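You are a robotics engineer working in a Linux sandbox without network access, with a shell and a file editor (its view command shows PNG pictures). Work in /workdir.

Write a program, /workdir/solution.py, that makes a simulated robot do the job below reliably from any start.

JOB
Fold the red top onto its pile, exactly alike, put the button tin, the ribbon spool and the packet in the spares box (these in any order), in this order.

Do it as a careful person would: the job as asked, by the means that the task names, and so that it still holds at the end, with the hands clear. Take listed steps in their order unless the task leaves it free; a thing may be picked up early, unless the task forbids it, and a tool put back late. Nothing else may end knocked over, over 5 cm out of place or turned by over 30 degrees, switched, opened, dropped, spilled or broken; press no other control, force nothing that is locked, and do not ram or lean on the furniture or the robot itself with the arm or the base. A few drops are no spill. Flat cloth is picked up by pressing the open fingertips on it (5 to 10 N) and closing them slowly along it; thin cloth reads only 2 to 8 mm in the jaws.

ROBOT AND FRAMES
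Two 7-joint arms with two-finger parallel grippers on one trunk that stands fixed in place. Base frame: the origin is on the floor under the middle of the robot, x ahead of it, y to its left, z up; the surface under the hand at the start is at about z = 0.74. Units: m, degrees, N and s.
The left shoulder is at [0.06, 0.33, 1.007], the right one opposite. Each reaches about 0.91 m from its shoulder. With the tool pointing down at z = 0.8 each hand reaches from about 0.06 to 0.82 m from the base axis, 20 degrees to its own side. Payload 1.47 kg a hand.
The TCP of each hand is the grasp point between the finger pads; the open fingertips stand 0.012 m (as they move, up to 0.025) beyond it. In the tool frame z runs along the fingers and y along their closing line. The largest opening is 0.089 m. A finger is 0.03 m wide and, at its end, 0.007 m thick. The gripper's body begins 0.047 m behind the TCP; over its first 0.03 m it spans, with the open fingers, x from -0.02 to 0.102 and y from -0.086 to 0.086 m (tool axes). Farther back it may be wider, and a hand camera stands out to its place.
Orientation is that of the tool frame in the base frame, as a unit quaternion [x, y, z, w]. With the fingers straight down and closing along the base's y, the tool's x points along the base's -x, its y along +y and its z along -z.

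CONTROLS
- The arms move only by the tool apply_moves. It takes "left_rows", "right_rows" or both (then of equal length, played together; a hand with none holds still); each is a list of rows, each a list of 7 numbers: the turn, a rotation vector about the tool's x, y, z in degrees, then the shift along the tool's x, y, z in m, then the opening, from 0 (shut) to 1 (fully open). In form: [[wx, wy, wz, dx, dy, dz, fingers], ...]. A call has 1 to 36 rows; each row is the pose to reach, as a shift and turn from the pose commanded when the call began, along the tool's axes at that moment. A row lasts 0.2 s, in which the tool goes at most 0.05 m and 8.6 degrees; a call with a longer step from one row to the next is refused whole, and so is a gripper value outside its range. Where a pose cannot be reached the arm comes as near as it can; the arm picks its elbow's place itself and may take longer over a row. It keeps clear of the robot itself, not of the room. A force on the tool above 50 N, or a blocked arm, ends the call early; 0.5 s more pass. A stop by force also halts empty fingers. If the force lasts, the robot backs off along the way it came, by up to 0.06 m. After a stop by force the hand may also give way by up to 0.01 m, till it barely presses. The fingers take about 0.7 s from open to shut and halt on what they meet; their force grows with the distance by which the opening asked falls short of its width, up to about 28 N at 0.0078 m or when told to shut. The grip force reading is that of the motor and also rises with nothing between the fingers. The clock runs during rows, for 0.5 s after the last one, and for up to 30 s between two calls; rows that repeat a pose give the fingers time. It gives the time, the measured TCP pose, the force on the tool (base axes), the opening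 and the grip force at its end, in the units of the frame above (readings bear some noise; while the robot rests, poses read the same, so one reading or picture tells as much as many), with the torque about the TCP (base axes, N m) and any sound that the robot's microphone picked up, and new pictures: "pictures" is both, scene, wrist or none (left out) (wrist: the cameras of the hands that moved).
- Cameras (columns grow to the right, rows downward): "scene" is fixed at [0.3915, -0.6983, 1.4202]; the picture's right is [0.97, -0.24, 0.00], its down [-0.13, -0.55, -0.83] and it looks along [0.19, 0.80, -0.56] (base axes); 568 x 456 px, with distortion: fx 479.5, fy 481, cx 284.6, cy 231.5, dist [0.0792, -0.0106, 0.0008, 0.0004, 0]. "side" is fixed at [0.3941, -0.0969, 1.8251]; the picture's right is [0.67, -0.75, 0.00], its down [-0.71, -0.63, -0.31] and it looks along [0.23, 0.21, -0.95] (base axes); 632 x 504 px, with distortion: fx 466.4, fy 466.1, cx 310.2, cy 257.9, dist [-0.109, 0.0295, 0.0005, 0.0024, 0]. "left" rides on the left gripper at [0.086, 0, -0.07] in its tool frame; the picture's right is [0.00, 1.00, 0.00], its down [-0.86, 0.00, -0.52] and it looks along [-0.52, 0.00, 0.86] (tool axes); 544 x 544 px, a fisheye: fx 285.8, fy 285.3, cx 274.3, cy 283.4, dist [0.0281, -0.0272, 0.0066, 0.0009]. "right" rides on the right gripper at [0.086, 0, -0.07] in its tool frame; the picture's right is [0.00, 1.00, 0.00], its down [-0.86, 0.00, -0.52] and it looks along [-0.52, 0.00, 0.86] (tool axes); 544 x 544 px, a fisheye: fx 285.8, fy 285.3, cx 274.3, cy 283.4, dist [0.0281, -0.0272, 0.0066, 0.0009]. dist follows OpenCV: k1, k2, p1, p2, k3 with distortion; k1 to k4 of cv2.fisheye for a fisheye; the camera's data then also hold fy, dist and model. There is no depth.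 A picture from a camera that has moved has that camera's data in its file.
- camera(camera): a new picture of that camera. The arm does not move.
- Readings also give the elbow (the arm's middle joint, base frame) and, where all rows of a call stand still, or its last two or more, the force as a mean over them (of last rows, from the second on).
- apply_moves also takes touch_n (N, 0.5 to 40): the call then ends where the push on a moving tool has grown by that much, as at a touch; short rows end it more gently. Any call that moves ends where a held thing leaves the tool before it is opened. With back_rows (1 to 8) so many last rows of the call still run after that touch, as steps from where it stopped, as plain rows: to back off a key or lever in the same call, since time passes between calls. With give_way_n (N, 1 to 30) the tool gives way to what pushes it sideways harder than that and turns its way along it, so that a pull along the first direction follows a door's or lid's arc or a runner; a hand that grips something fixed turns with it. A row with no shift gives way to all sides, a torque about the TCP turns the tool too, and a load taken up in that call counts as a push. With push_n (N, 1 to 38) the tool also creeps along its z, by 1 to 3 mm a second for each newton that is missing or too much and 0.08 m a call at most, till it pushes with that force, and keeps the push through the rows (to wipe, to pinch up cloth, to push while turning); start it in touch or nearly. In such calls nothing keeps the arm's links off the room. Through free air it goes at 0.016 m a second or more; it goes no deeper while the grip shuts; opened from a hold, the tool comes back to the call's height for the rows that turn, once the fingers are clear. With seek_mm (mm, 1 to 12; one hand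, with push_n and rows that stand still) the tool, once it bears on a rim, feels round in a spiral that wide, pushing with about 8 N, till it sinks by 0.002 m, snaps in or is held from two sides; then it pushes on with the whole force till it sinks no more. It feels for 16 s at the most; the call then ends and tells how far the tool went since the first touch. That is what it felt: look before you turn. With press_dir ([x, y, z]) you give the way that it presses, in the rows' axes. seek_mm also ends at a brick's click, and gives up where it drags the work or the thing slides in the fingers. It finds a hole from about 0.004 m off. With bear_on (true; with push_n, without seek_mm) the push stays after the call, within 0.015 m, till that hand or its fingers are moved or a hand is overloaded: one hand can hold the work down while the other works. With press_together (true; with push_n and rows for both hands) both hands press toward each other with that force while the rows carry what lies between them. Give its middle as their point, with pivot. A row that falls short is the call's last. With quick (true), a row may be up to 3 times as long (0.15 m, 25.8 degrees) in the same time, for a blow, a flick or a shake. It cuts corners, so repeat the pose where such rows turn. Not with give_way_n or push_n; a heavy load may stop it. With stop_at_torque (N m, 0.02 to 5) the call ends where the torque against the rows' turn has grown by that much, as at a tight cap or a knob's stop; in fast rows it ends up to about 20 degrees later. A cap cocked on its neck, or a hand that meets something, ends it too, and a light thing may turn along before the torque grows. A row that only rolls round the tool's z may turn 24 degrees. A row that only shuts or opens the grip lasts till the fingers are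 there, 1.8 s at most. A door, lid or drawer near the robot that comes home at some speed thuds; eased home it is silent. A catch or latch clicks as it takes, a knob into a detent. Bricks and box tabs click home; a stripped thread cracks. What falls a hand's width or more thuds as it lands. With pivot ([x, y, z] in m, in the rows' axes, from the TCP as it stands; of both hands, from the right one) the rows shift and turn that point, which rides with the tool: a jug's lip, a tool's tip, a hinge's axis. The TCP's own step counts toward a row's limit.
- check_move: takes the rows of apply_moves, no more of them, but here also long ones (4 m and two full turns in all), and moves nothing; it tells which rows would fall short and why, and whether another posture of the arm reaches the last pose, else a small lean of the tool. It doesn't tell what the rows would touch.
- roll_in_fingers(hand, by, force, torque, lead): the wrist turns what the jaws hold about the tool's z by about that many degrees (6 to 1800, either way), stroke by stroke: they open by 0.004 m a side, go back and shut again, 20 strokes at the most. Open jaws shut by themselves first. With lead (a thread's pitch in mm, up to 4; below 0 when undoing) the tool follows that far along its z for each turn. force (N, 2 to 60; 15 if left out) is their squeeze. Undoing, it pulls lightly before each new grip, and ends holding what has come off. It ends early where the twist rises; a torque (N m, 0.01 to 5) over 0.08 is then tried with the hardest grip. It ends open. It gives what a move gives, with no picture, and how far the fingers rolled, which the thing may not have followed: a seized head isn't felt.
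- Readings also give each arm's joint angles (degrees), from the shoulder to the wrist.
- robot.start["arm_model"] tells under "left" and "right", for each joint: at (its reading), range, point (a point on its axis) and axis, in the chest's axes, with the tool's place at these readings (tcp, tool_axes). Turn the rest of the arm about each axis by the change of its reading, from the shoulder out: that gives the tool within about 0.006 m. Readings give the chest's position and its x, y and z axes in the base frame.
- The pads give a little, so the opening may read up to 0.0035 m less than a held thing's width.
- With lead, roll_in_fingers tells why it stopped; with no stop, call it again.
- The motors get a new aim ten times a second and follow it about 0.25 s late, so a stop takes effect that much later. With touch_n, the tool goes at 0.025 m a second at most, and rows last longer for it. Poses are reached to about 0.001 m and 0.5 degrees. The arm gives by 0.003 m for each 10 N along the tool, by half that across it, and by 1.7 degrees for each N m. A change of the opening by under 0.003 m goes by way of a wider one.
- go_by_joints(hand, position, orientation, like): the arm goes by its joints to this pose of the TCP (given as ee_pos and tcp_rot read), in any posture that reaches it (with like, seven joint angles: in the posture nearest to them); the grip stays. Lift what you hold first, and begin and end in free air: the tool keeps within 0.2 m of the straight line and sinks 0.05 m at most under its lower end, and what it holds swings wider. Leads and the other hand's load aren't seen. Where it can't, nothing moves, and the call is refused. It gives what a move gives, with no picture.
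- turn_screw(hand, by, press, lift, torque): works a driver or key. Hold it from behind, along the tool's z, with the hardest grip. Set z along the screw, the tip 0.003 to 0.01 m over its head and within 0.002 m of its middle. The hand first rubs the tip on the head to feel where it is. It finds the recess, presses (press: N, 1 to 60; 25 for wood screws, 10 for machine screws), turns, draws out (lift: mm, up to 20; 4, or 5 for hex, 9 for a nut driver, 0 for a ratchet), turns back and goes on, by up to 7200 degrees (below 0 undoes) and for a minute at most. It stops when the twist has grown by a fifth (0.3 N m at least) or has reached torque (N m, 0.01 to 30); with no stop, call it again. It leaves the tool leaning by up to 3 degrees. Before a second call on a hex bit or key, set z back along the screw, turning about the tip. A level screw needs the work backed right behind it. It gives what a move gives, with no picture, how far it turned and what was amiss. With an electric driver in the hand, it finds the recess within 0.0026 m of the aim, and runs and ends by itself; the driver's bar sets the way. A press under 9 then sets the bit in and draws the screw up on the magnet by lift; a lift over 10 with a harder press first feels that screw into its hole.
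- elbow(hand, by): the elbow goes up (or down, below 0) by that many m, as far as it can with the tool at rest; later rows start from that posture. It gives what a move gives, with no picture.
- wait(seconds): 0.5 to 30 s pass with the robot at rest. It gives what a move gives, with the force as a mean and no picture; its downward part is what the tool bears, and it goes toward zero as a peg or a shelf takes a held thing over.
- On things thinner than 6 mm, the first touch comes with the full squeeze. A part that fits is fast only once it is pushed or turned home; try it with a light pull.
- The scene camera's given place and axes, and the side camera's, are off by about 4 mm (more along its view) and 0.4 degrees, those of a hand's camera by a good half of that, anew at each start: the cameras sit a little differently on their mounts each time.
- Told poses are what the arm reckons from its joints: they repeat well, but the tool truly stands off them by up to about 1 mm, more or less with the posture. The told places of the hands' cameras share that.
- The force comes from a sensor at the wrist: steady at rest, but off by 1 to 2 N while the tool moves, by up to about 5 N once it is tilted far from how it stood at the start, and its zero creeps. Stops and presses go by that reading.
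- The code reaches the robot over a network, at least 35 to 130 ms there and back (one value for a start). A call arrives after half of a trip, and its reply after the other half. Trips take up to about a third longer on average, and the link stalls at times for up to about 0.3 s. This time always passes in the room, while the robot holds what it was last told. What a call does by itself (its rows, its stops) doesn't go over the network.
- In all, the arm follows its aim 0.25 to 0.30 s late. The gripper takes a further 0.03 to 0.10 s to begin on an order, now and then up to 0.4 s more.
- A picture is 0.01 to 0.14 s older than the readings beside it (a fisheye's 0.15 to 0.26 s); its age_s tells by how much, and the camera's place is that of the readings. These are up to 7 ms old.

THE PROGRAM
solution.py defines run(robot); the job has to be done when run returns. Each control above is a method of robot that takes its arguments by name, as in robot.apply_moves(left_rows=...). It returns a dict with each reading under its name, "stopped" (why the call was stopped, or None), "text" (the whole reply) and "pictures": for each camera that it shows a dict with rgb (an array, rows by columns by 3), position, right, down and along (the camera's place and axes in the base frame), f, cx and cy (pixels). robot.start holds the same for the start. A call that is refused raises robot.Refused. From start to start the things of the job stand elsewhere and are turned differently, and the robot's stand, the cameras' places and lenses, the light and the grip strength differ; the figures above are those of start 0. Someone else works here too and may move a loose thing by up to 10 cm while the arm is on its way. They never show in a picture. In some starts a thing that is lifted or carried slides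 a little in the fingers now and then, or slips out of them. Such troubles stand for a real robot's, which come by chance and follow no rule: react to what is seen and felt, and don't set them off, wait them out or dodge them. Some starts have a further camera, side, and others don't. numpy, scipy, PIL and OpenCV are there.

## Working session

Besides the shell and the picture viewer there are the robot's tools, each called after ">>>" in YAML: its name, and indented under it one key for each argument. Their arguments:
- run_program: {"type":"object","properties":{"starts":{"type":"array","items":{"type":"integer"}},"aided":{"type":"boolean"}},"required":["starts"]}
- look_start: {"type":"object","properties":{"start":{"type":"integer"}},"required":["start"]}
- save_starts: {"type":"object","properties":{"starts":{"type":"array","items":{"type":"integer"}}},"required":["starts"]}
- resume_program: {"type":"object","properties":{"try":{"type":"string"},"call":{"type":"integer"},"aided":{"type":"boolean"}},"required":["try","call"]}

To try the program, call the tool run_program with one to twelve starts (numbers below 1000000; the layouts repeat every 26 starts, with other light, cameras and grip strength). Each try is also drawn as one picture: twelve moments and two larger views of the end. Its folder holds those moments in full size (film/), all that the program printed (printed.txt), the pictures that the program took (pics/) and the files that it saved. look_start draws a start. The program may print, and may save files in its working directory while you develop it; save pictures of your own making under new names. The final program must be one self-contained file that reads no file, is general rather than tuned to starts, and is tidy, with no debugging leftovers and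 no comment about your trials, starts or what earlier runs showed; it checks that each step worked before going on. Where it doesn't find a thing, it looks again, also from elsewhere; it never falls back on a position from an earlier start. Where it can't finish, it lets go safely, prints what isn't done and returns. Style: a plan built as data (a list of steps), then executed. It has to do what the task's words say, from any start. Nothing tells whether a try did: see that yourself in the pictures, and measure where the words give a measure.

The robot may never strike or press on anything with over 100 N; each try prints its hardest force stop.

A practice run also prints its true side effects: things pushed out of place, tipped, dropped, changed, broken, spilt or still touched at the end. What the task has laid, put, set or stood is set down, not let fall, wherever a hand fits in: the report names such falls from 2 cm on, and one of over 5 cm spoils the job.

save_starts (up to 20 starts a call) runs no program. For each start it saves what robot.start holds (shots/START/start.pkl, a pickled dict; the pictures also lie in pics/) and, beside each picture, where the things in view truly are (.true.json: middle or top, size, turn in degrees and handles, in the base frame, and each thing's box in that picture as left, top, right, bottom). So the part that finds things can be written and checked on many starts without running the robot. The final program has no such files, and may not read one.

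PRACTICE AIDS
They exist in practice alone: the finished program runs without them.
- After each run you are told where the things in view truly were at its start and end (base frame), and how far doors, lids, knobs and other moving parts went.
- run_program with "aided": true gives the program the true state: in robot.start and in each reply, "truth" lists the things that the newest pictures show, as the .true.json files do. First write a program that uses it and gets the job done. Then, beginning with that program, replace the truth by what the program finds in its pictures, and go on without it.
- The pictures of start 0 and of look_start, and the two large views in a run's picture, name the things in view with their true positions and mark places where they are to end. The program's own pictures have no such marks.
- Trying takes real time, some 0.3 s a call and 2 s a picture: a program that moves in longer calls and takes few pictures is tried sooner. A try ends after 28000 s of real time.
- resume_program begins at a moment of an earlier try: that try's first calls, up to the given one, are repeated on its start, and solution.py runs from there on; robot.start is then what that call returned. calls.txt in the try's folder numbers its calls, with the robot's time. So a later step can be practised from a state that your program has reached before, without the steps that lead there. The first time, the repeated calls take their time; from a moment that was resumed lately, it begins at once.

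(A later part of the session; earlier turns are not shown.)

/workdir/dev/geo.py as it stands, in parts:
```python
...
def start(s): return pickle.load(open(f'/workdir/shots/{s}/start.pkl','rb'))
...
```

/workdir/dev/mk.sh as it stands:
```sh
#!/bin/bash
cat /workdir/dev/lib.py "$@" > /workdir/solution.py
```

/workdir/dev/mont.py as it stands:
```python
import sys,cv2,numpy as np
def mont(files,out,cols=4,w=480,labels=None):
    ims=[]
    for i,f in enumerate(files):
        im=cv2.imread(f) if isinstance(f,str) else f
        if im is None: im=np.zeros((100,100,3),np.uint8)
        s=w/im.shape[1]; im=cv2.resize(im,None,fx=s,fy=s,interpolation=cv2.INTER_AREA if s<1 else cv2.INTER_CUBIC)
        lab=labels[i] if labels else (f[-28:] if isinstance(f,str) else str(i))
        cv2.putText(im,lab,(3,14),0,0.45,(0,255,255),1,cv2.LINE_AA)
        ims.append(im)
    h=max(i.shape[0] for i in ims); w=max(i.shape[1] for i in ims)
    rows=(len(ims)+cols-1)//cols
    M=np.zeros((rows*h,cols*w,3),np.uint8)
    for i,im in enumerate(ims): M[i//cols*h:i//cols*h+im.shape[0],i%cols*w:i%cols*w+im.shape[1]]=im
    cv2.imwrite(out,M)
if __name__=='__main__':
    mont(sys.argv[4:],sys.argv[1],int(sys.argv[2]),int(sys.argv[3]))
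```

```bash
cd /workdir; ls runs; for d in runs/00[4-9]*; do echo $d; cut -c1-420 $d/printed.txt; done
```

```text
003_start0
004_start0
004_start1
004_start2
004_start3
runs/004_start0
[above] t=5.7 real=8 stop=None l: [0.4778, 0.1058, 0.88] F[-0.5, 0.0, 0.3] w=0.0488 f=0.1 r: [0.2687, 0.0689, 0.8803] F[0.3, 0.7, -0.5] w=0.0492 f=0.1
[near] t=7.0 real=10 stop=None l: [0.4853, 0.1072, 0.7817] F[-0.1, -0.2, 0.0] w=0.0488 f=0.0 r: [0.2608, 0.067, 0.7816] F[-0.7, 0.1, -0.4] w=0.0492 f=0.1
[touch] t=8.9 real=21 stop=stopped in row 6 (left hand): the force on the tool changed by as much as was asked; the commanded pose now lies on the row's line, as far along as the tool got l: [0.4857, 0.1074, 0.7669] F[-0.9, 0.1, 1.2] w=0.0488 f=0.1 r: [0.2612, 0.0671, 0.7819] F[-0.1, 0.2, -0.4] w=0.0492 f=0.0
[touch] t=10.7 real=33 stop=stopped in row 6 (right hand): the force on the tool changed by as much as was asked; the commanded pose now lies on the row's line, as far along as the tool got l: [0.4856, 0.1071, 0.7669] F[-0.4, -0.7, 0.7] w=0.0488 f=0.0 r: [0.2617, 0.0674, 0.767] F[-0.2, 0.3, -0.3] w=0.0492 f=0.0
[shut] t=19.0 real=90 stop=None l: [0.4857, 0.1073, 0.7687] F[-0.4, -0.1, 0.7] w=0.0036 f=22.0 r: [0.2608, 0.0671, 0.7688] F[-0.1, 0.2, 0.1] w=0.0032 f=28.0
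[lift] t=20.7 real=104 stop=None l: [0.485, 0.1074, 0.9684] F[0.2, -0.3, -0.4] w=0.0036 f=21.3 r: [0.2617, 0.0671, 0.9695] F[-0.2, 0.4, -0.4] w=0.0032 f=27.8
[up] t=23.8 real=126 stop=None l: [0.4997, 0.3904, 1.2495] F[-0.3, -0.5, -0.5] w=0.0036 f=20.9 r: [0.4997, 0.0507, 1.249] F[-0.1, 0.5, -0.6] w=0.0032 f=28.0
[0.2] t=24.8 real=132 stop=None l: [0.4999, 0.4197, 1.25] F[-0.1, -0.8, 0.0] w=0.0036 f=20.9 r: [0.4997, 0.0199, 1.2502] F[-0.1, 0.5, -0.3] w=0.0032 f=28.1
[0.22] t=25.8 real=138 stop=None l: [0.5004, 0.4397, 1.2496] F[-0.4, -0.9, 0.2] w=0.0036 f=21.6 r: [0.4992, 0.0007, 1.2496] F[-0.1, 1.3, -1.0] w=0.0032 f=28.3
[0.24] t=26.6 real=143 stop=None l: [0.5002, 0.4572, 1.25] F[-0.3, -5.0, -0.3] w=0.0036 f=20.8 r: [0.4991, -0.0172, 1.2493] F[0.2, 4.2, -0.9] w=0.0032 f=28.1
{'name': 'red top', 'centre': [0.513, 0.206, 1.154], 'corners': [[0.537, -0.007, 1.216], [0.509, 0.471, 1.228], [0.507, 0.471, 1.234], [0.505, -0.028, 1.232]], 'top_z': 1.24, 'own_corners': [[0.524, 0.065, 0.974], [0.534, 0.343, 0.976], [0.509, 0.454, 1.227], [0.506, -0.005, 1.227]], 'lies_open': 0.16, 'neck': [0.484, 0.221, 1.137]}
  off left 0.569 None time: 29.1
left_ee_pos: [0.608, 0.4573, 1.2324]
left_tcp_rot: [0.696, 0.697, 0.12, 0.124]
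left_wrist_force: [-0.2, -4.1, -0.3]
left_wrist_torque: [-0.14, -0.01, -0.06]
left_gripper_width: 0.0036
left_finger_force: 20.4
left_joint angles: [107.2, -36.4, -80.8, 67.4, -42.9, 93.7, 99.6]
left_elbow: [0.
  off right 0.566 None time: 29.1
left_ee_pos: [0.608, 0.4573, 1.2324]
left_tcp_rot: [0.696, 0.697, 0.12, 0.124]
left_wrist_force: [-0.2, -4.1, -0.3]
left_wrist_torque: [-0.14, -0.01, -0.06]
left_gripper_width: 0.0036
left_finger_force: 20.4
left_joint angles: [107.2, -36.4, -80.8, 67.4, -42.9, 93.7, 99.6]
left_elbow: [0.
[laid] t=29.1 real=168 stop=None l: [0.608, 0.4573, 1.2324] F[-0.2, -4.1, -0.3] w=0.0036 f=20.4 r: [0.6017, -0.018, 1.2335] F[-0.2, 4.5, -0.2] w=0.0032 f=27.8
[look] t=36.8 real=197 stop=None l: [0.5497, 0.2539, 1.1981] F[-0.4, -0.2, -0.1] w=0.0448 f=0.1 r: [0.3499, -0.3001, 1.1012] F[0.1, -0.2, -0.1] w=0.0444 f=0.1
{'name': 'red top', 'centre': [0.605, 0.081, 0.754], 'corners': [[0.672, -0.107, 0.758], [0.666, 0.289, 0.75], [0.516, 0.273, 0.749], [0.603, -0.141, 0.753]], 'top_z': 0.788, 'own_corners': [[0.66, 0.052, 0.745], [0.656, 0.294, 0.75], [0.526, 0.264, 0.747], [0.633, -0.133, 0.761]], 'lies_open': 0.43, 'neck': [0.556, 0.084, 0.742]}
runs/004_start1
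[above] t=6.2 real=8 stop=None l: [0.512, 0.2008, 0.8798] F[0.2, -0.3, -0.1] w=0.0488 f=0.0 r: [0.3074, 0.1467, 0.8802] F[0.0, 0.3, 0.2] w=0.0488 f=0.0
[near] t=7.5 real=12 stop=None l: [0.5195, 0.204, 0.781] F[0.0, -0.1, 0.0] w=0.0488 f=0.1 r: [0.2993, 0.1442, 0.7812] F[0.1, 0.1, 0.3] w=0.0488 f=0.0
[touch] t=9.0 real=20 stop=stopped in row 4 (left hand): the force on the tool changed by as much as was asked; the commanded pose now lies on the row's line, as far along as the tool got l: [0.5194, 0.2039, 0.7724] F[-0.3, 0.0, 1.3] w=0.0488 f=0.2 r: [0.2997, 0.1438, 0.7816] F[0.0, -0.1, 0.1] w=0.0488 f=0.0
[touch] t=10.5 real=28 stop=stopped in row 5 (right hand): the force on the tool changed by as much as was asked; the commanded pose now lies on the row's line, as far along as the tool got l: [0.5194, 0.204, 0.7724] F[-0.1, -0.1, 0.3] w=0.0488 f=0.0 r: [0.2998, 0.1438, 0.7723] F[-0.2, -0.2, 0.6] w=0.0488 f=0.2
[shut] t=32.5 real=168 stop=None l: [0.5194, 0.2043, 0.7739] F[-0.3, 0.2, -0.2] w=0.0035 f=3.7 r: [0.2998, 0.1436, 0.7735] F[-0.1, 0.1, 0.4] w=0.0015 f=27.6
[lift] t=34.1 real=187 stop=None l: [0.5191, 0.2043, 0.974] F[-0.3, -0.5, -0.7] w=0.0035 f=3.5 r: [0.2994, 0.142, 0.974] F[0.3, 0.3, -0.3] w=0.0015 f=28.0
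[up] t=36.9 real=211 stop=None l: [0.5003, 0.3903, 1.2497] F[-0.1, -0.3, -0.5] w=0.0035 f=3.7 r: [0.4993, 0.049, 1.2495] F[0.1, 0.2, -0.3] w=0.0015 f=27.6
[0.2] t=37.9 real=216 stop=None l: [0.4998, 0.4201, 1.2494] F[0.0, -0.1, -0.6] w=0.0035 f=3.5 r: [0.4993, 0.0189, 1.2495] F[-0.1, 0.4, 0.2] w=0.0015 f=28.6
[0.22] t=38.9 real=223 stop=None l: [0.4999, 0.44, 1.2497] F[0.0, -0.5, -0.5] w=0.0035 f=3.8 r: [0.4999, -0.0009, 1.2495] F[-0.2, 0.2, -0.1] w=0.0015 f=28.5
[0.24] t=39.9 real=231 stop=None l: [0.4999, 0.46, 1.2502] F[0.1, -0.9, -0.6] w=0.0035 f=4.4 r: [0.4992, -0.0208, 1.2494] F[0.0, 0.9, -0.2] w=0.0015 f=28.0
[0.26] t=40.7 real=237 stop=None l: [0.5006, 0.4787, 1.2494] F[0.2, -3.7, -0.4] w=0.004 f=4.5 r: [0.499, -0.0395, 1.2491] F[-0.4, 3.9, 0.0] w=0.0015 f=28.1
{'name': 'red top', 'centre': [0.51, 0.228, 1.143], 'corners': [[0.505, -0.044, 1.214], [0.518, 0.489, 1.227], [0.501, 0.482, 1.22], [0.498, -0.048, 1.228]], 'top_z': 1.242, 'own_corners': [[0.514, 0.097, 0.951], [0.521, 0.381, 0.956], [0.512, 0.476, 1.219], [0.505, -0.03, 1.212]], 'lies_open': 0.16, 'neck': [0.512, 0.224, 1.147]}
  off right 0.575 None time: 42.9
left_ee_pos: [0.6449, 0.479, 1.2258]
left_tcp_rot: [0.91, 0.377, 0.158, 0.068]
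left_wrist_force: [0.1, -3.5, 0.2]
left_wrist_torque: [-0.11, 0.04, 0.0]
left_gripper_width: 0.004
left_finger_force: 4.2
left_joint angles: [123.5, -30.6, -109.2, 55.6, -30.4, 90.5, 44.8]
left_elbow: [0.192, 0
  off left 0.588 None time: 42.9
left_ee_pos: [0.6449, 0.479, 1.2258]
left_tcp_rot: [0.91, 0.377, 0.158, 0.068]
left_wrist_force: [0.1, -3.5, 0.2]
left_wrist_torque: [-0.11, 0.04, 0.0]
left_gripper_width: 0.004
left_finger_force: 4.2
left_joint angles: [123.5, -30.6, -109.2, 55.6, -30.4, 90.5, 44.8]
left_elbow: [0.192, 0
[laid] t=42.9 real=253 stop=None l: [0.6449, 0.479, 1.2258] F[0.1, -3.5, 0.2] w=0.004 f=4.2 r: [0.6218, -0.0389, 1.2291] F[0.3, 3.5, -0.3] w=0.002 f=27.9
[look] t=50.0 real=275 stop=None l: [0.5489, 0.2528, 1.1986] F[-0.3, -0.2, -0.1] w=0.044 f=0.0 r: [0.3499, -0.3007, 1.1013] F[-0.1, 0.2, 0.2] w=0.0447 f=0.0
{'name': 'red top', 'centre': [0.619, 0.025, 0.763], 'corners': [[0.639, -0.183, 0.753], [0.631, 0.248, 0.75], [0.602, 0.265, 0.752], [0.588, -0.174, 0.763]], 'top_z': 0.8, 'own_corners': [[0.593, 0.069, 0.741], [0.602, 0.262, 0.742], [0.544, 0.098, 0.744], [0.626, -0.17, 0.75]], 'lies_open': 0.3, 'neck': [0.613, 0.02, 0.776]}
runs/004_start2
  off left 0.18 None time: 4.0
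left_ee_pos: [0.4941, 0.2445, 1.0503]
left_tcp_rot: [0.712, -0.702, 0.0, 0.0]
left_wrist_force: [0.2, 0.0, -0.1]
left_wrist_torque: [0.01, 0.03, 0.0]
left_gripper_width: 0.0524
left_finger_force: 0.1
left_joint angles: [26.6, -7.4, -14.5, 111.1, -1.9, 76.1, -76.5]
left_elbow: [0.077, 0.336
  off right 0.43 None time: 4.0
left_ee_pos: [0.4941, 0.2445, 1.0503]
left_tcp_rot: [0.712, -0.702, 0.0, 0.0]
left_wrist_force: [0.2, 0.0, -0.1]
left_wrist_torque: [0.01, 0.03, 0.0]
left_gripper_width: 0.0524
left_finger_force: 0.1
left_joint angles: [26.6, -7.4, -14.5, 111.1, -1.9, 76.1, -76.5]
left_elbow: [0.077, 0.336
[above] t=4.0 real=6 stop=None l: [0.4941, 0.2445, 1.0503] F[0.2, 0.0, -0.1] w=0.0524 f=0.1 r: [0.3638, -0.2681, 1.0409] F[0.0, 0.1, -0.1] w=0.052 f=0.0
  off left 0.25 None time: 6.1
left_ee_pos: [0.4962, 0.2391, 1.0257]
left_tcp_rot: [0.712, -0.702, 0.0, 0.0]
left_wrist_force: [0.2, 0.1, -0.2]
left_wrist_torque: [-0.01, 0.02, 0.01]
left_gripper_width: 0.0484
left_finger_force: 0.0
left_joint angles: [26.7, -6.6, -14.2, 114.2, -1.7, 72.1, -76.0]
left_elbow: [0.0809, 0.
  off right 0.475 None time: 6.1
left_ee_pos: [0.4962, 0.2391, 1.0257]
left_tcp_rot: [0.712, -0.702, 0.0, 0.0]
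left_wrist_force: [0.2, 0.1, -0.2]
left_wrist_torque: [-0.01, 0.02, 0.01]
left_gripper_width: 0.0484
left_finger_force: 0.0
left_joint angles: [26.7, -6.6, -14.2, 114.2, -1.7, 72.1, -76.0]
left_elbow: [0.0809, 0.
[near] t=6.1 real=8 stop=None l: [0.4962, 0.2391, 1.0257] F[0.2, 0.1, -0.2] w=0.0484 f=0.0 r: [0.3639, -0.2692, 1.0399] F[0.2, -0.1, 0.2] w=0.0491 f=0.1
[touch] t=20.9 real=34 stop=stopped in row 32 (left hand): the force on the tool changed by as much as was asked; the commanded pose now lies on the row's line, as far along as the tool got l: [0.5129, 0.1897, 0.7683] F[0.4, 0.0, 1.0] w=0.0484 f=0.1 r: [0.3638, -0.2693, 1.0399] F[0.2, -0.1, 0.1] w=0.0491 f=0.0
Traceback (most recent call last):
  File "solution.py", line 87, in run
    A.go(h,Q[h]-[0,0,0.005],touch_n=4,speed=0.02); A.rep('touch')
    ~~~~^^^^^^^^^^^^^^^^^^^^^^^^^^^^^^^^^^^^^^^^^
  File "solution.py", line 54, in go
    return s.path([{h:(pos,rot,grip),'rows':rows}],**kw)
           ~~~~~~^^^^^^^^^^^^^^^^^^^^^^^^^^^^^^^^^^^^^^^
  File "solution.py", line 52, in path
    return s.play(tracks,**kw)
           ~~~~~~^^^^^^^^^^^^^
  File "solution.py", line 26, in play
    s.last=s.robot.apply_moves(**args,**k)
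           ~~~~~~~~~~~~~~~~~~~^^^^^^^^^^^^
Refused: row 1 steps farther than a row can; nothing moved
runs/004_start3
  off right 0.321 None time: 3.0
left_ee_pos: [0.49, 0.2369, 1.0462]
left_tcp_rot: [-0.579, 0.816, 0.0, 0.0]
left_wrist_force: [-0.1, -0.3, 0.5]
left_wrist_torque: [0.04, -0.02, 0.0]
left_gripper_width: 0.0555
left_finger_force: 0.1
left_joint angles: [28.7, -8.0, -15.4, 112.3, -2.1, 75.4, -95.3]
left_elbow: [0.0751, 0.33
  off left 0.214 None time: 3.0
left_ee_pos: [0.49, 0.2369, 1.0462]
left_tcp_rot: [-0.579, 0.816, 0.0, 0.0]
left_wrist_force: [-0.1, -0.3, 0.5]
left_wrist_torque: [0.04, -0.02, 0.0]
left_gripper_width: 0.0555
left_finger_force: 0.1
left_joint angles: [28.7, -8.0, -15.4, 112.3, -2.1, 75.4, -95.3]
left_elbow: [0.0751, 0.33
[above] t=3.0 real=5 stop=None l: [0.49, 0.2369, 1.0462] F[-0.1, -0.3, 0.5] w=0.0555 f=0.1 r: [0.3501, -0.2855, 1.0409] F[-0.3, 0.4, -0.1] w=0.0552 f=0.1
  off right 0.379 None time: 3.8
left_ee_pos: [0.4911, 0.2221, 1.0169]
left_tcp_rot: [-0.579, 0.816, 0.001, 0.0]
left_wrist_force: [0.1, -0.4, -0.4]
left_wrist_torque: [0.06, 0.01, 0.0]
left_gripper_width: 0.0484
left_finger_force: 0.0
left_joint angles: [29.3, -6.6, -14.4, 115.6, -1.8, 70.8, -93.8]
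left_elbow: [0.081, 0.
  off left 0.263 None time: 3.8
left_ee_pos: [0.4911, 0.2221, 1.0169]
left_tcp_rot: [-0.579, 0.816, 0.001, 0.0]
left_wrist_force: [0.1, -0.4, -0.4]
left_wrist_torque: [0.06, 0.01, 0.0]
left_gripper_width: 0.0484
left_finger_force: 0.0
left_joint angles: [29.3, -6.6, -14.4, 115.6, -1.8, 70.8, -93.8]
left_elbow: [0.081, 0.
[near] t=3.8 real=6 stop=None l: [0.4911, 0.2221, 1.0169] F[0.1, -0.4, -0.4] w=0.0484 f=0.0 r: [0.35, -0.2853, 1.041] F[-0.2, 0.0, 0.0] w=0.0493 f=0.0
[touch] t=19.4 real=31 stop=stopped in row 36 (left hand): the force on the tool changed by as much as was asked; the commanded pose now lies on the row's line, as far along as the tool got l: [0.5073, 0.1102, 0.7671] F[-0.1, -0.4, 2.0] w=0.0484 f=0.6 r: [0.3499, -0.2854, 1.041] F[0.1, -0.1, 0.0] w=0.0493 f=0.1
Traceback (most recent call last):
  File "solution.py", line 87, in run
    A.go(h,Q[h]-[0,0,0.005],touch_n=4,speed=0.02); A.rep('touch')
    ~~~~^^^^^^^^^^^^^^^^^^^^^^^^^^^^^^^^^^^^^^^^^
  File "solution.py", line 54, in go
    return s.path([{h:(pos,rot,grip),'rows':rows}],**kw)
           ~~~~~~^^^^^^^^^^^^^^^^^^^^^^^^^^^^^^^^^^^^^^^
  File "solution.py", line 52, in path
    return s.play(tracks,**kw)
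           ~~~~~~^^^^^^^^^^^^^
  File "solution.py", line 26, in play
    s.last=s.robot.apply_moves(**args,**k)
           ~~~~~~~~~~~~~~~~~~~^^^^^^^^^^^^
Refused: row 1 steps farther than a row can; nothing moved
```

```bash
cd /workdir && ls runs/004_start0/pics/*.png | xargs -n1 basename | tr '\n' ' '; ls -l --time-style=full-iso runs/004*/solution.py runs/004*/printed.txt runs/004*/pics/000_left.png; python3 dev/mont.py dev/a.png 4 500 runs/004_start0/pics/00[1-9]*.png runs/004_start0/pics/01[0-4]*.png
```

```text
000_left.png 000_right.png 000_scene.png 000_side.png 001_left.png 001_right.png 007_left.png 007_right.png 009_scene.png 010_left.png 010_right.png 010_scene.png 014_side.png 015_scene.png 016_left.png 016_right.png 016_scene.png 017_left.png 017_right.png 017_scene.png 018_side.png -rw-r--r-- 1 agent agent 424685 1970-01-01 00:00:00.000000000 +0000 runs/004_start0/pics/000_left.png
-rw-r--r-- 1 agent agent   3507 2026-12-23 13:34:58.448830037 +0000 runs/004_start0/printed.txt
-rw-r--r-- 1 agent agent   5690 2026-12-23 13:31:39.572586301 +0000 runs/004_start0/solution.py
-rw-r--r-- 1 agent agent 320015 1970-01-01 00:00:00.000000000 +0000 runs/004_start1/pics/000_left.png
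-rw-r--r-- 1 agent agent   3637 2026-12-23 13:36:16.284833320 +0000 runs/004_start1/printed.txt
-rw-r--r-- 1 agent agent   5690 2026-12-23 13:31:40.067261915 +0000 runs/004_start1/solution.py
-rw-r--r-- 1 agent agent 434493 1970-01-01 00:00:00.000000000 +0000 runs/004_start2/pics/000_left.png
-rw-r--r-- 1 agent agent   2944 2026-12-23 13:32:23.168823488 +0000 runs/004_start2/printed.txt
-rw-r--r-- 1 agent agent   5690 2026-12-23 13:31:40.946408434 +0000 runs/004_start2/solution.py
-rw-r--r-- 1 agent agent 353783 1970-01-01 00:00:00.000000000 +0000 runs/004_start3/pics/000_left.png
-rw-r--r-- 1 agent agent   2947 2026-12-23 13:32:23.133399928 +0000 runs/004_start3/printed.txt
-rw-r--r-- 1 agent agent   5690 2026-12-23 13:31:42.820043564 +0000 runs/004_start3/solution.py
```

View /workdir/dev/a.png

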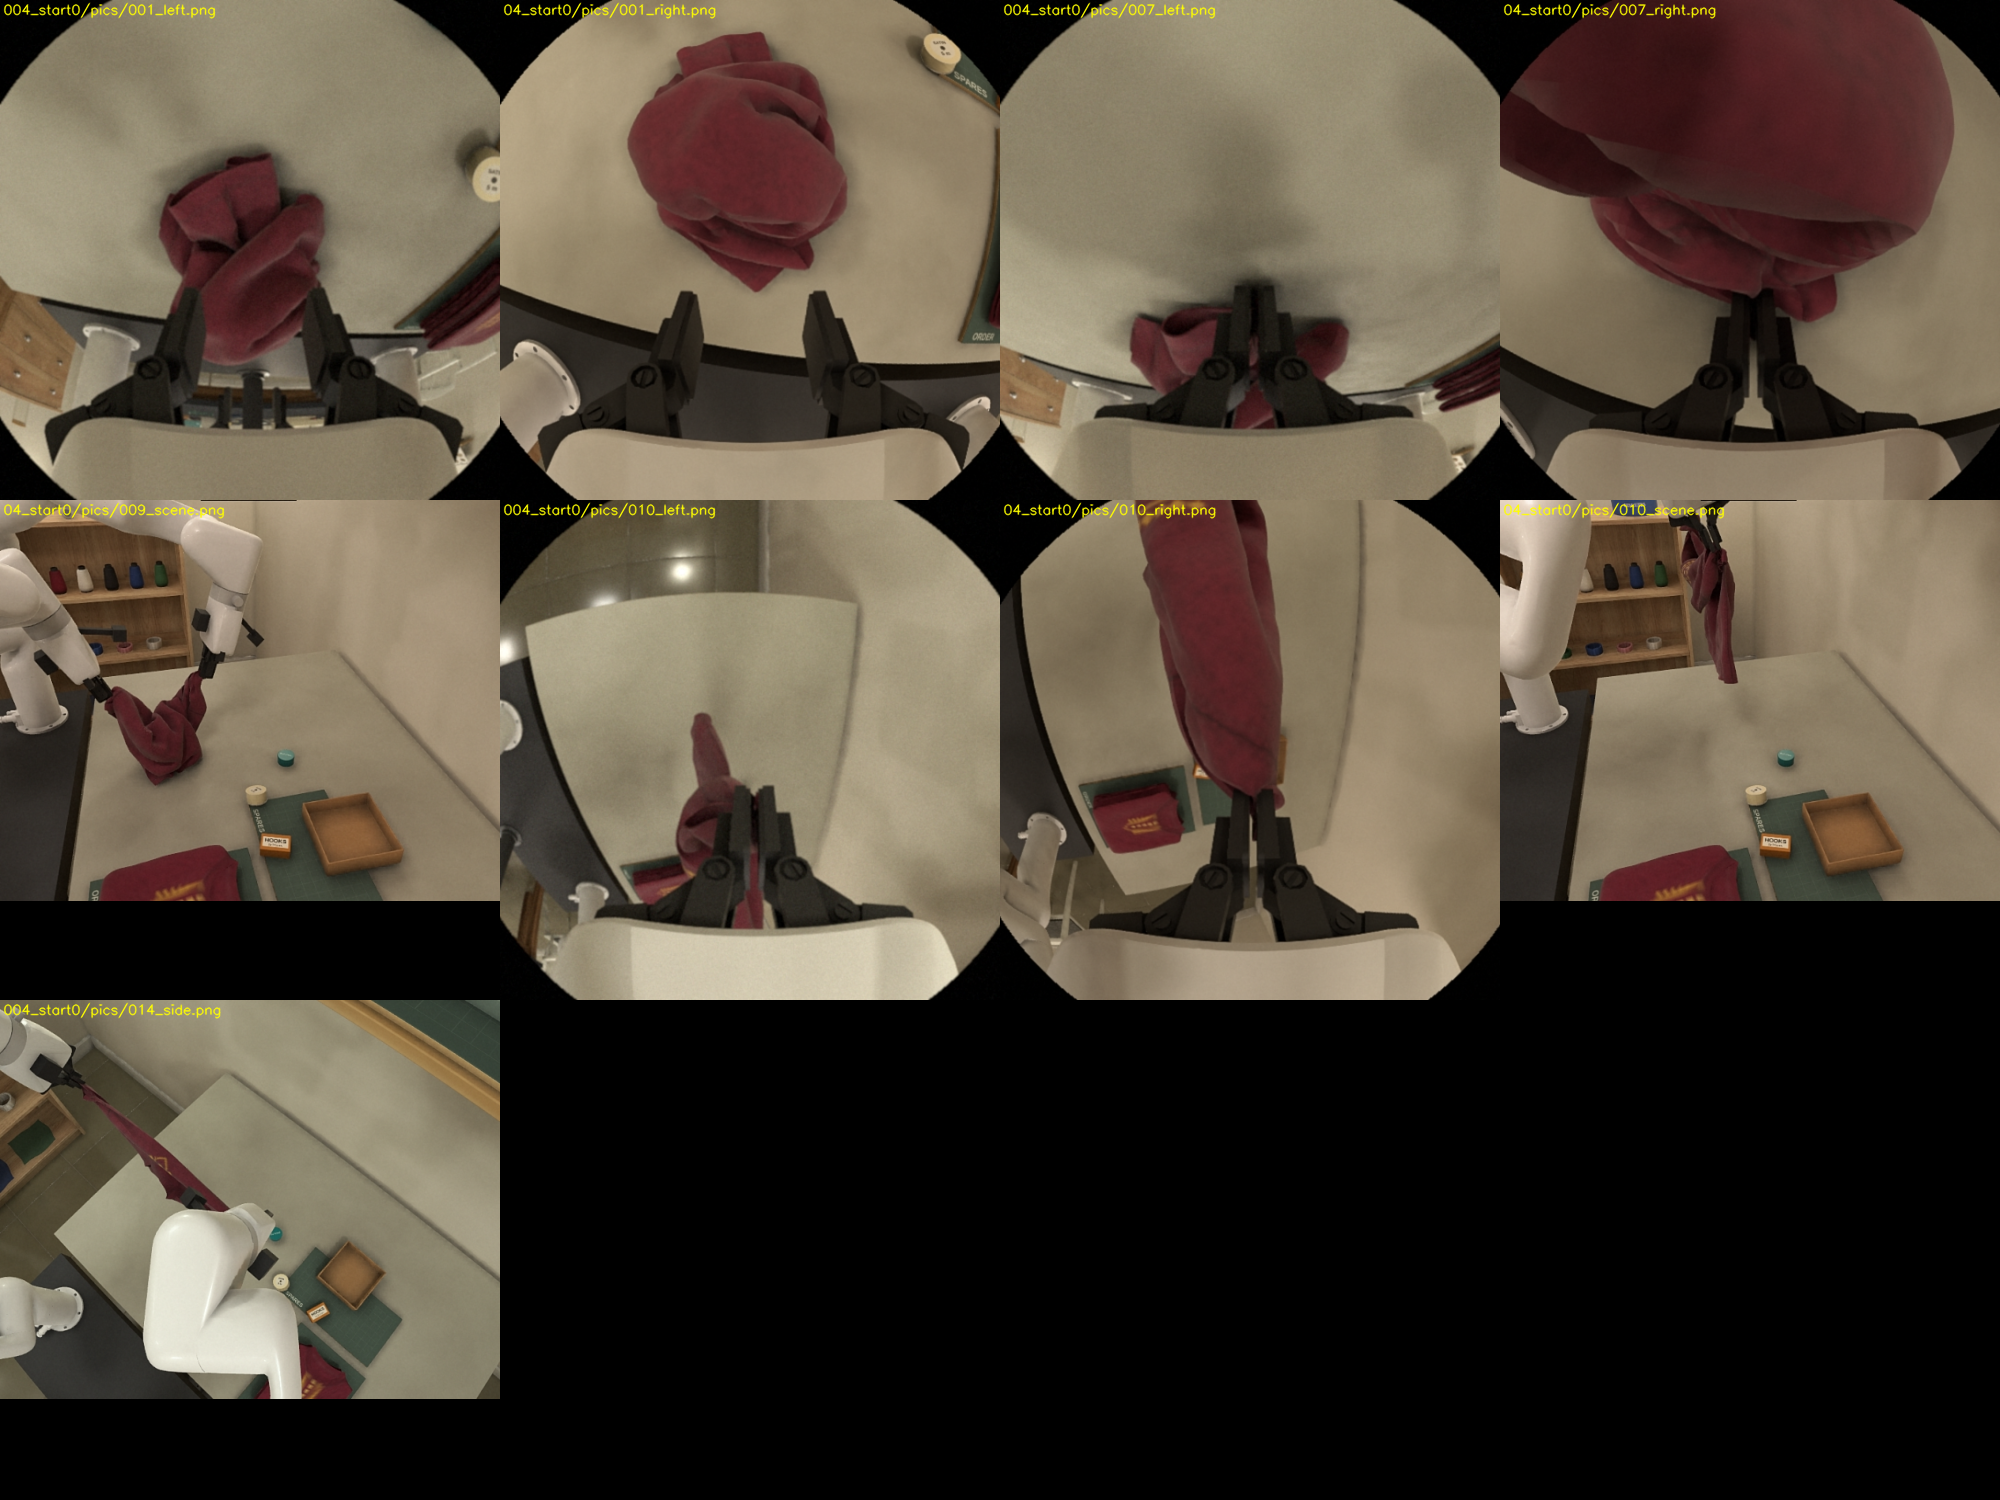

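```bash
cd /workdir && cat > dev/lib.py <<'E'
import math, time, json, pickle
import numpy as np, cv2
from scipy.spatial.transform import Rotation as Rot
HANDS=('left','right')
DOWN=Rot.from_quat([0,1,0,0])
TZ=0.74
def log(*a):
    with open('log.txt','a') as f: print(*a,file=f)
def unit(deg): return np.array([math.cos(math.radians(deg)),math.sin(math.radians(deg))])
def heading(v): return math.degrees(math.atan2(v[1],v[0]))
def orient(yaw=0.0,lean=0.0,toward=0.0): return turn_of(yaw,lean*unit(toward))
def turn_of(yaw,lean):
    return Rot.from_rotvec([lean[1],-lean[0],0],degrees=True)*Rot.from_euler('z',yaw,degrees=True)*DOWN
def tip(g):
    y=0.035465-(1-g)*0.0445
    return 0.012+math.sqrt(0.055**2-y*y)-0.042039
# state: x,y,z of the fingertips, yaw, lean x, lean y, grip
def tcp(s):
    r=turn_of(s[3],s[4:6]); return s[:3]-r.apply([0,0,0.024]),r
def W(p=None,yaw=None,lean=None,g=None):
    s=np.full(7,np.nan)
    if p is not None: s[:3]=[np.nan if v is None else v for v in p]
    if yaw is not None: s[3]=yaw
    if lean is not None: s[4:6]=lean
    if g is not None: s[6]=g
    return s
class Off(Exception): pass
class Arms:
    def __init__(s,robot):
        s.robot=robot; s.last=robot.start; s.s={}; s.t0=time.time(); s.truth=robot.start.get('truth')
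        for h in HANDS:
            w=s.last[h+'_gripper_width']
            s.s[h]=W(g=min(1.0,w/0.089) if w>0.015 else 0.0); s.sync(h)
    def sync(s,h):
        r=Rot.from_quat(s.last[h+'_tcp_rot']); z=r.apply([0,0,1]); p=np.array(s.last[h+'_ee_pos'])
        lean=math.degrees(math.acos(np.clip(-z[2],-1,1)))*unit(heading(z))
        yaw=(turn_of(0,lean).inv()*r).as_rotvec(degrees=True)[2]*-1
        sg=1 if h=='left' else -1
        est=heading(p[:2]-[0.06,0.33*sg])+180+sg*s.last[h+'_joint angles'][6]
        yaw+=360*round((est-yaw)/360)
        s.s[h]=np.r_[p+0.024*z,yaw,lean,s.s[h][6]]
    def rows(s,h,tr):
        p0,r0=tcp(s.s[h]); inv=r0.inv(); out=[]
        for st in tr:
            p,r=tcp(st); out.append([*map(float,(inv*r).as_rotvec(degrees=True)),*map(float,inv.apply(p-p0)),float(np.clip(st[6],0,1))])
        return out
    def play(s,tracks,**kw):
        n=len(next(iter(tracks.values())))
        for a in range(0,n,36):
            k=dict(kw)
            if a+36<n: k.pop('pictures',None)
            args={h+'_rows':s.rows(h,tr[a:a+36]) for h,tr in tracks.items()}
            s.last=s.robot.apply_moves(**args,**k)
            if s.last.get('truth'): s.truth=s.last['truth']
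            bad=False
            for h,tr in tracks.items():
                s.s[h]=tr[a:a+36][-1].copy()
                err=np.linalg.norm(tcp(s.s[h])[0]-s.last[h+'_ee_pos'])
                if s.last['stopped'] or 'push_n' in kw or err>0.012:
                    s.sync(h)
                    if 'touch_n' not in kw and 'push_n' not in kw: bad=True
            if bad:
                s.rep('OFF'); log([l for l in s.last['text'].split('\n') if 'joint' in l or not l.startswith(('left_','right_','chest','time'))])
                log(s.robot.check_move(**{h+'_rows':s.rows(h,tr[a:a+36][-1:]) for h,tr in tracks.items()})['text']); raise Off()
            if s.last['stopped']: break
        return s.last
    def tracks(s,ways,speed=0.22,turn=40.0):
        hands={h for w in ways for h in w if h in HANDS}
        cur={h:s.s[h] for h in hands}; tracks={h:[] for h in hands}
        for w in ways:
            goal={h:np.where(np.isnan(w[h]),cur[h],w[h]) if h in w else cur[h] for h in hands}; n=w.get('rows',1)
            for h in hands:
                d=goal[h]-cur[h]
                n=max(n,math.ceil(np.linalg.norm(d[:3])/(0.2*w.get('speed',speed))-1e-6),math.ceil(math.hypot(abs(d[3])+0.4*np.linalg.norm(d[4:6]),np.linalg.norm(d[4:6]))/(0.2*turn)-1e-6))
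            for h in hands: tracks[h]+=[cur[h]+(goal[h]-cur[h])*i/n for i in range(1,n)]+[goal[h]]
            cur=goal
        return tracks
    def path(s,ways,speed=0.22,turn=40.0,**kw): return s.play(s.tracks(ways,speed,turn),**kw)
    def rep(s,tag=''):
        r=s.last
        log(f"[{tag}] t={r['time']:.1f}/{time.time()-s.t0:.0f} {(r['stopped'] or '')[:40]}",*[f"{h[0]}:{np.round(r[h+'_ee_pos'],3).tolist()} F{r[h+'_wrist_force']} w={r[h+'_gripper_width']*1000:.1f} f={r[h+'_finger_force']}".replace(', ',',') for h in HANDS])
    def snap(s,cam):
        r=s.robot.camera(camera=cam)
        s.truth=r.get('truth')
        return r['pictures'][cam]
    def top(s):
        for t in s.truth or []:
            if t['name']=='red top': return t
    def ltop(s):
        t=s.top()
        if t: log('  top',t['own_corners'],'neck',t['neck'],'open',t['lies_open'],'z',t['top_z'])
    def home(s,h,st):
        p,r=tcp(st); sg=1 if h=='left' else -1
        hd=heading(p[:2]-[0.06,0.33*sg])
        s.last=s.robot.go_by_joints(hand=h,position=p.tolist(),orientation=r.as_quat().tolist(),like=[-sg*hd,-10,0,110,0,80,sg*(st[3]-180-hd)])
        s.sync(h); log(h,s.last[h+'_joint angles'],s.s[h].round(2))
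def low(lean,yaw,g):
    """height of the nominal tip point over the lowest fingertip corner"""
    r=turn_of(yaw,lean)
    return -min(r.apply([a*0.011,b*(g*0.0445+0.004),tip(g)-0.024])[2] for a in(-1,1) for b in (-1,1))
E
cat > dev/e3.py <<'E'
def run(robot):
    A=Arms(robot); T=A.top()
    c=np.array(T['centre']); var={368:0,404:1,399:2,403:3,480:4,401:5,425:6,421:7}[round(c[0]*1000)]
    yL=0.43 if var in(4,6) else 0.52
    A.home('right',W([0.42,-0.28,1.05],180,(0,0),1)); A.home('left',W([0.42,0.28,1.05],180,(0,0),1)); A.rep('home')
    P={'right':np.array(T['own_corners'][2][:2]),'left':np.array(T['own_corners'][3][:2])}
    a=heading(P['right']-P['left']); P['left']-=unit(a)*0.008
    yaw={'left':a+180,'right':a+180}; lean={'left':25*unit(a-30),'right':0*unit(a)}
    if var%2: yaw['left']=a+135; lean['left']=30*unit(a-45)
    g=0.5
    A.path([{'right':W([*P['right'],0.9],yaw['right'],lean['right'],g),'left':W([P['left'][0],0.28,0.95],yaw['left'],lean['left'],g)},{'left':W([*P['left'],0.88])}],pictures='scene'); A.rep('above')
    z={h:TZ+low(lean[h],yaw[h],g) for h in HANDS}
    m=var//2
    A.path([{h:W([*P[h],z[h]+0.02]) for h in HANDS},{**{h:W([*P[h],z[h]+0.003]) for h in HANDS},'rows':2}]); A.rep('near')
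    if m==0: A.path([{h:W(g=0) for h in HANDS}])
    if m==1: A.path([{'rows':2,**{h:W() for h in HANDS}},{h:W(g=0) for h in HANDS}],push_n=6)
    if m==2: A.path([{'rows':2,**{h:W() for h in HANDS}},{'rows':4,**{h:W(g=0) for h in HANDS}}],push_n=6)
    if m==3:
        A.path([{h:W([*P[h],z[h]+0.0005]) for h in HANDS}]); A.rep('press')
        A.path([{h:W(g=0) for h in HANDS}])
    A.rep('shut')
    yc=yL-0.3; mid=(P['left']+P['right'])/2
    def both(c,z,w,b,**k): return {'left':W([*(c+w*unit(b)),z],yaw['left']+b-a-180,**k),'right':W([*(c-w*unit(b)),z],yaw['right']+b-a-180,**k)}
    if var%2: yaw['left']+=30
    A.path([{h:W([None,None,0.85]) for h in HANDS},both(mid,0.97,0.13,a+165),both(np.array([0.48,0.15]),1.05,0.17,135,lean=(15,0)),both(np.array([0.5,yc]),1.08,0.22,90,lean=(15,0))],pictures='scene'); A.rep('up')
    for w in (0.235,0.245,0.255,0.265):
        r=A.path([both(np.array([0.5,yc]),1.08,w,90)]); A.rep(w)
        if r['right_wrist_force'][1]-r['left_wrist_force'][1]>3: break
    A.snap('scene'); A.ltop()
    def B(x,z,**k): return both(np.array([x,yc]),z,w,90,**k)
    A.path([B(0.68,1.06),B(0.66,1.0),B(0.46,0.80,lean=(30,0)),B(0.35,0.755)],pictures='scene'); A.rep('laid'); A.ltop()
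    A.path([{h:W(g=0.4) for h in HANDS},B(0.33,0.85),{'left':W([0.55,yc,1.17],180,(0,0),1),'right':W([0.4,-0.3,1.05],180,(0,0),1)}],pictures='both'); A.rep('look')
    A.ltop()
E
dev/mk.sh dev/e3.py
```

```text
(no output)
```

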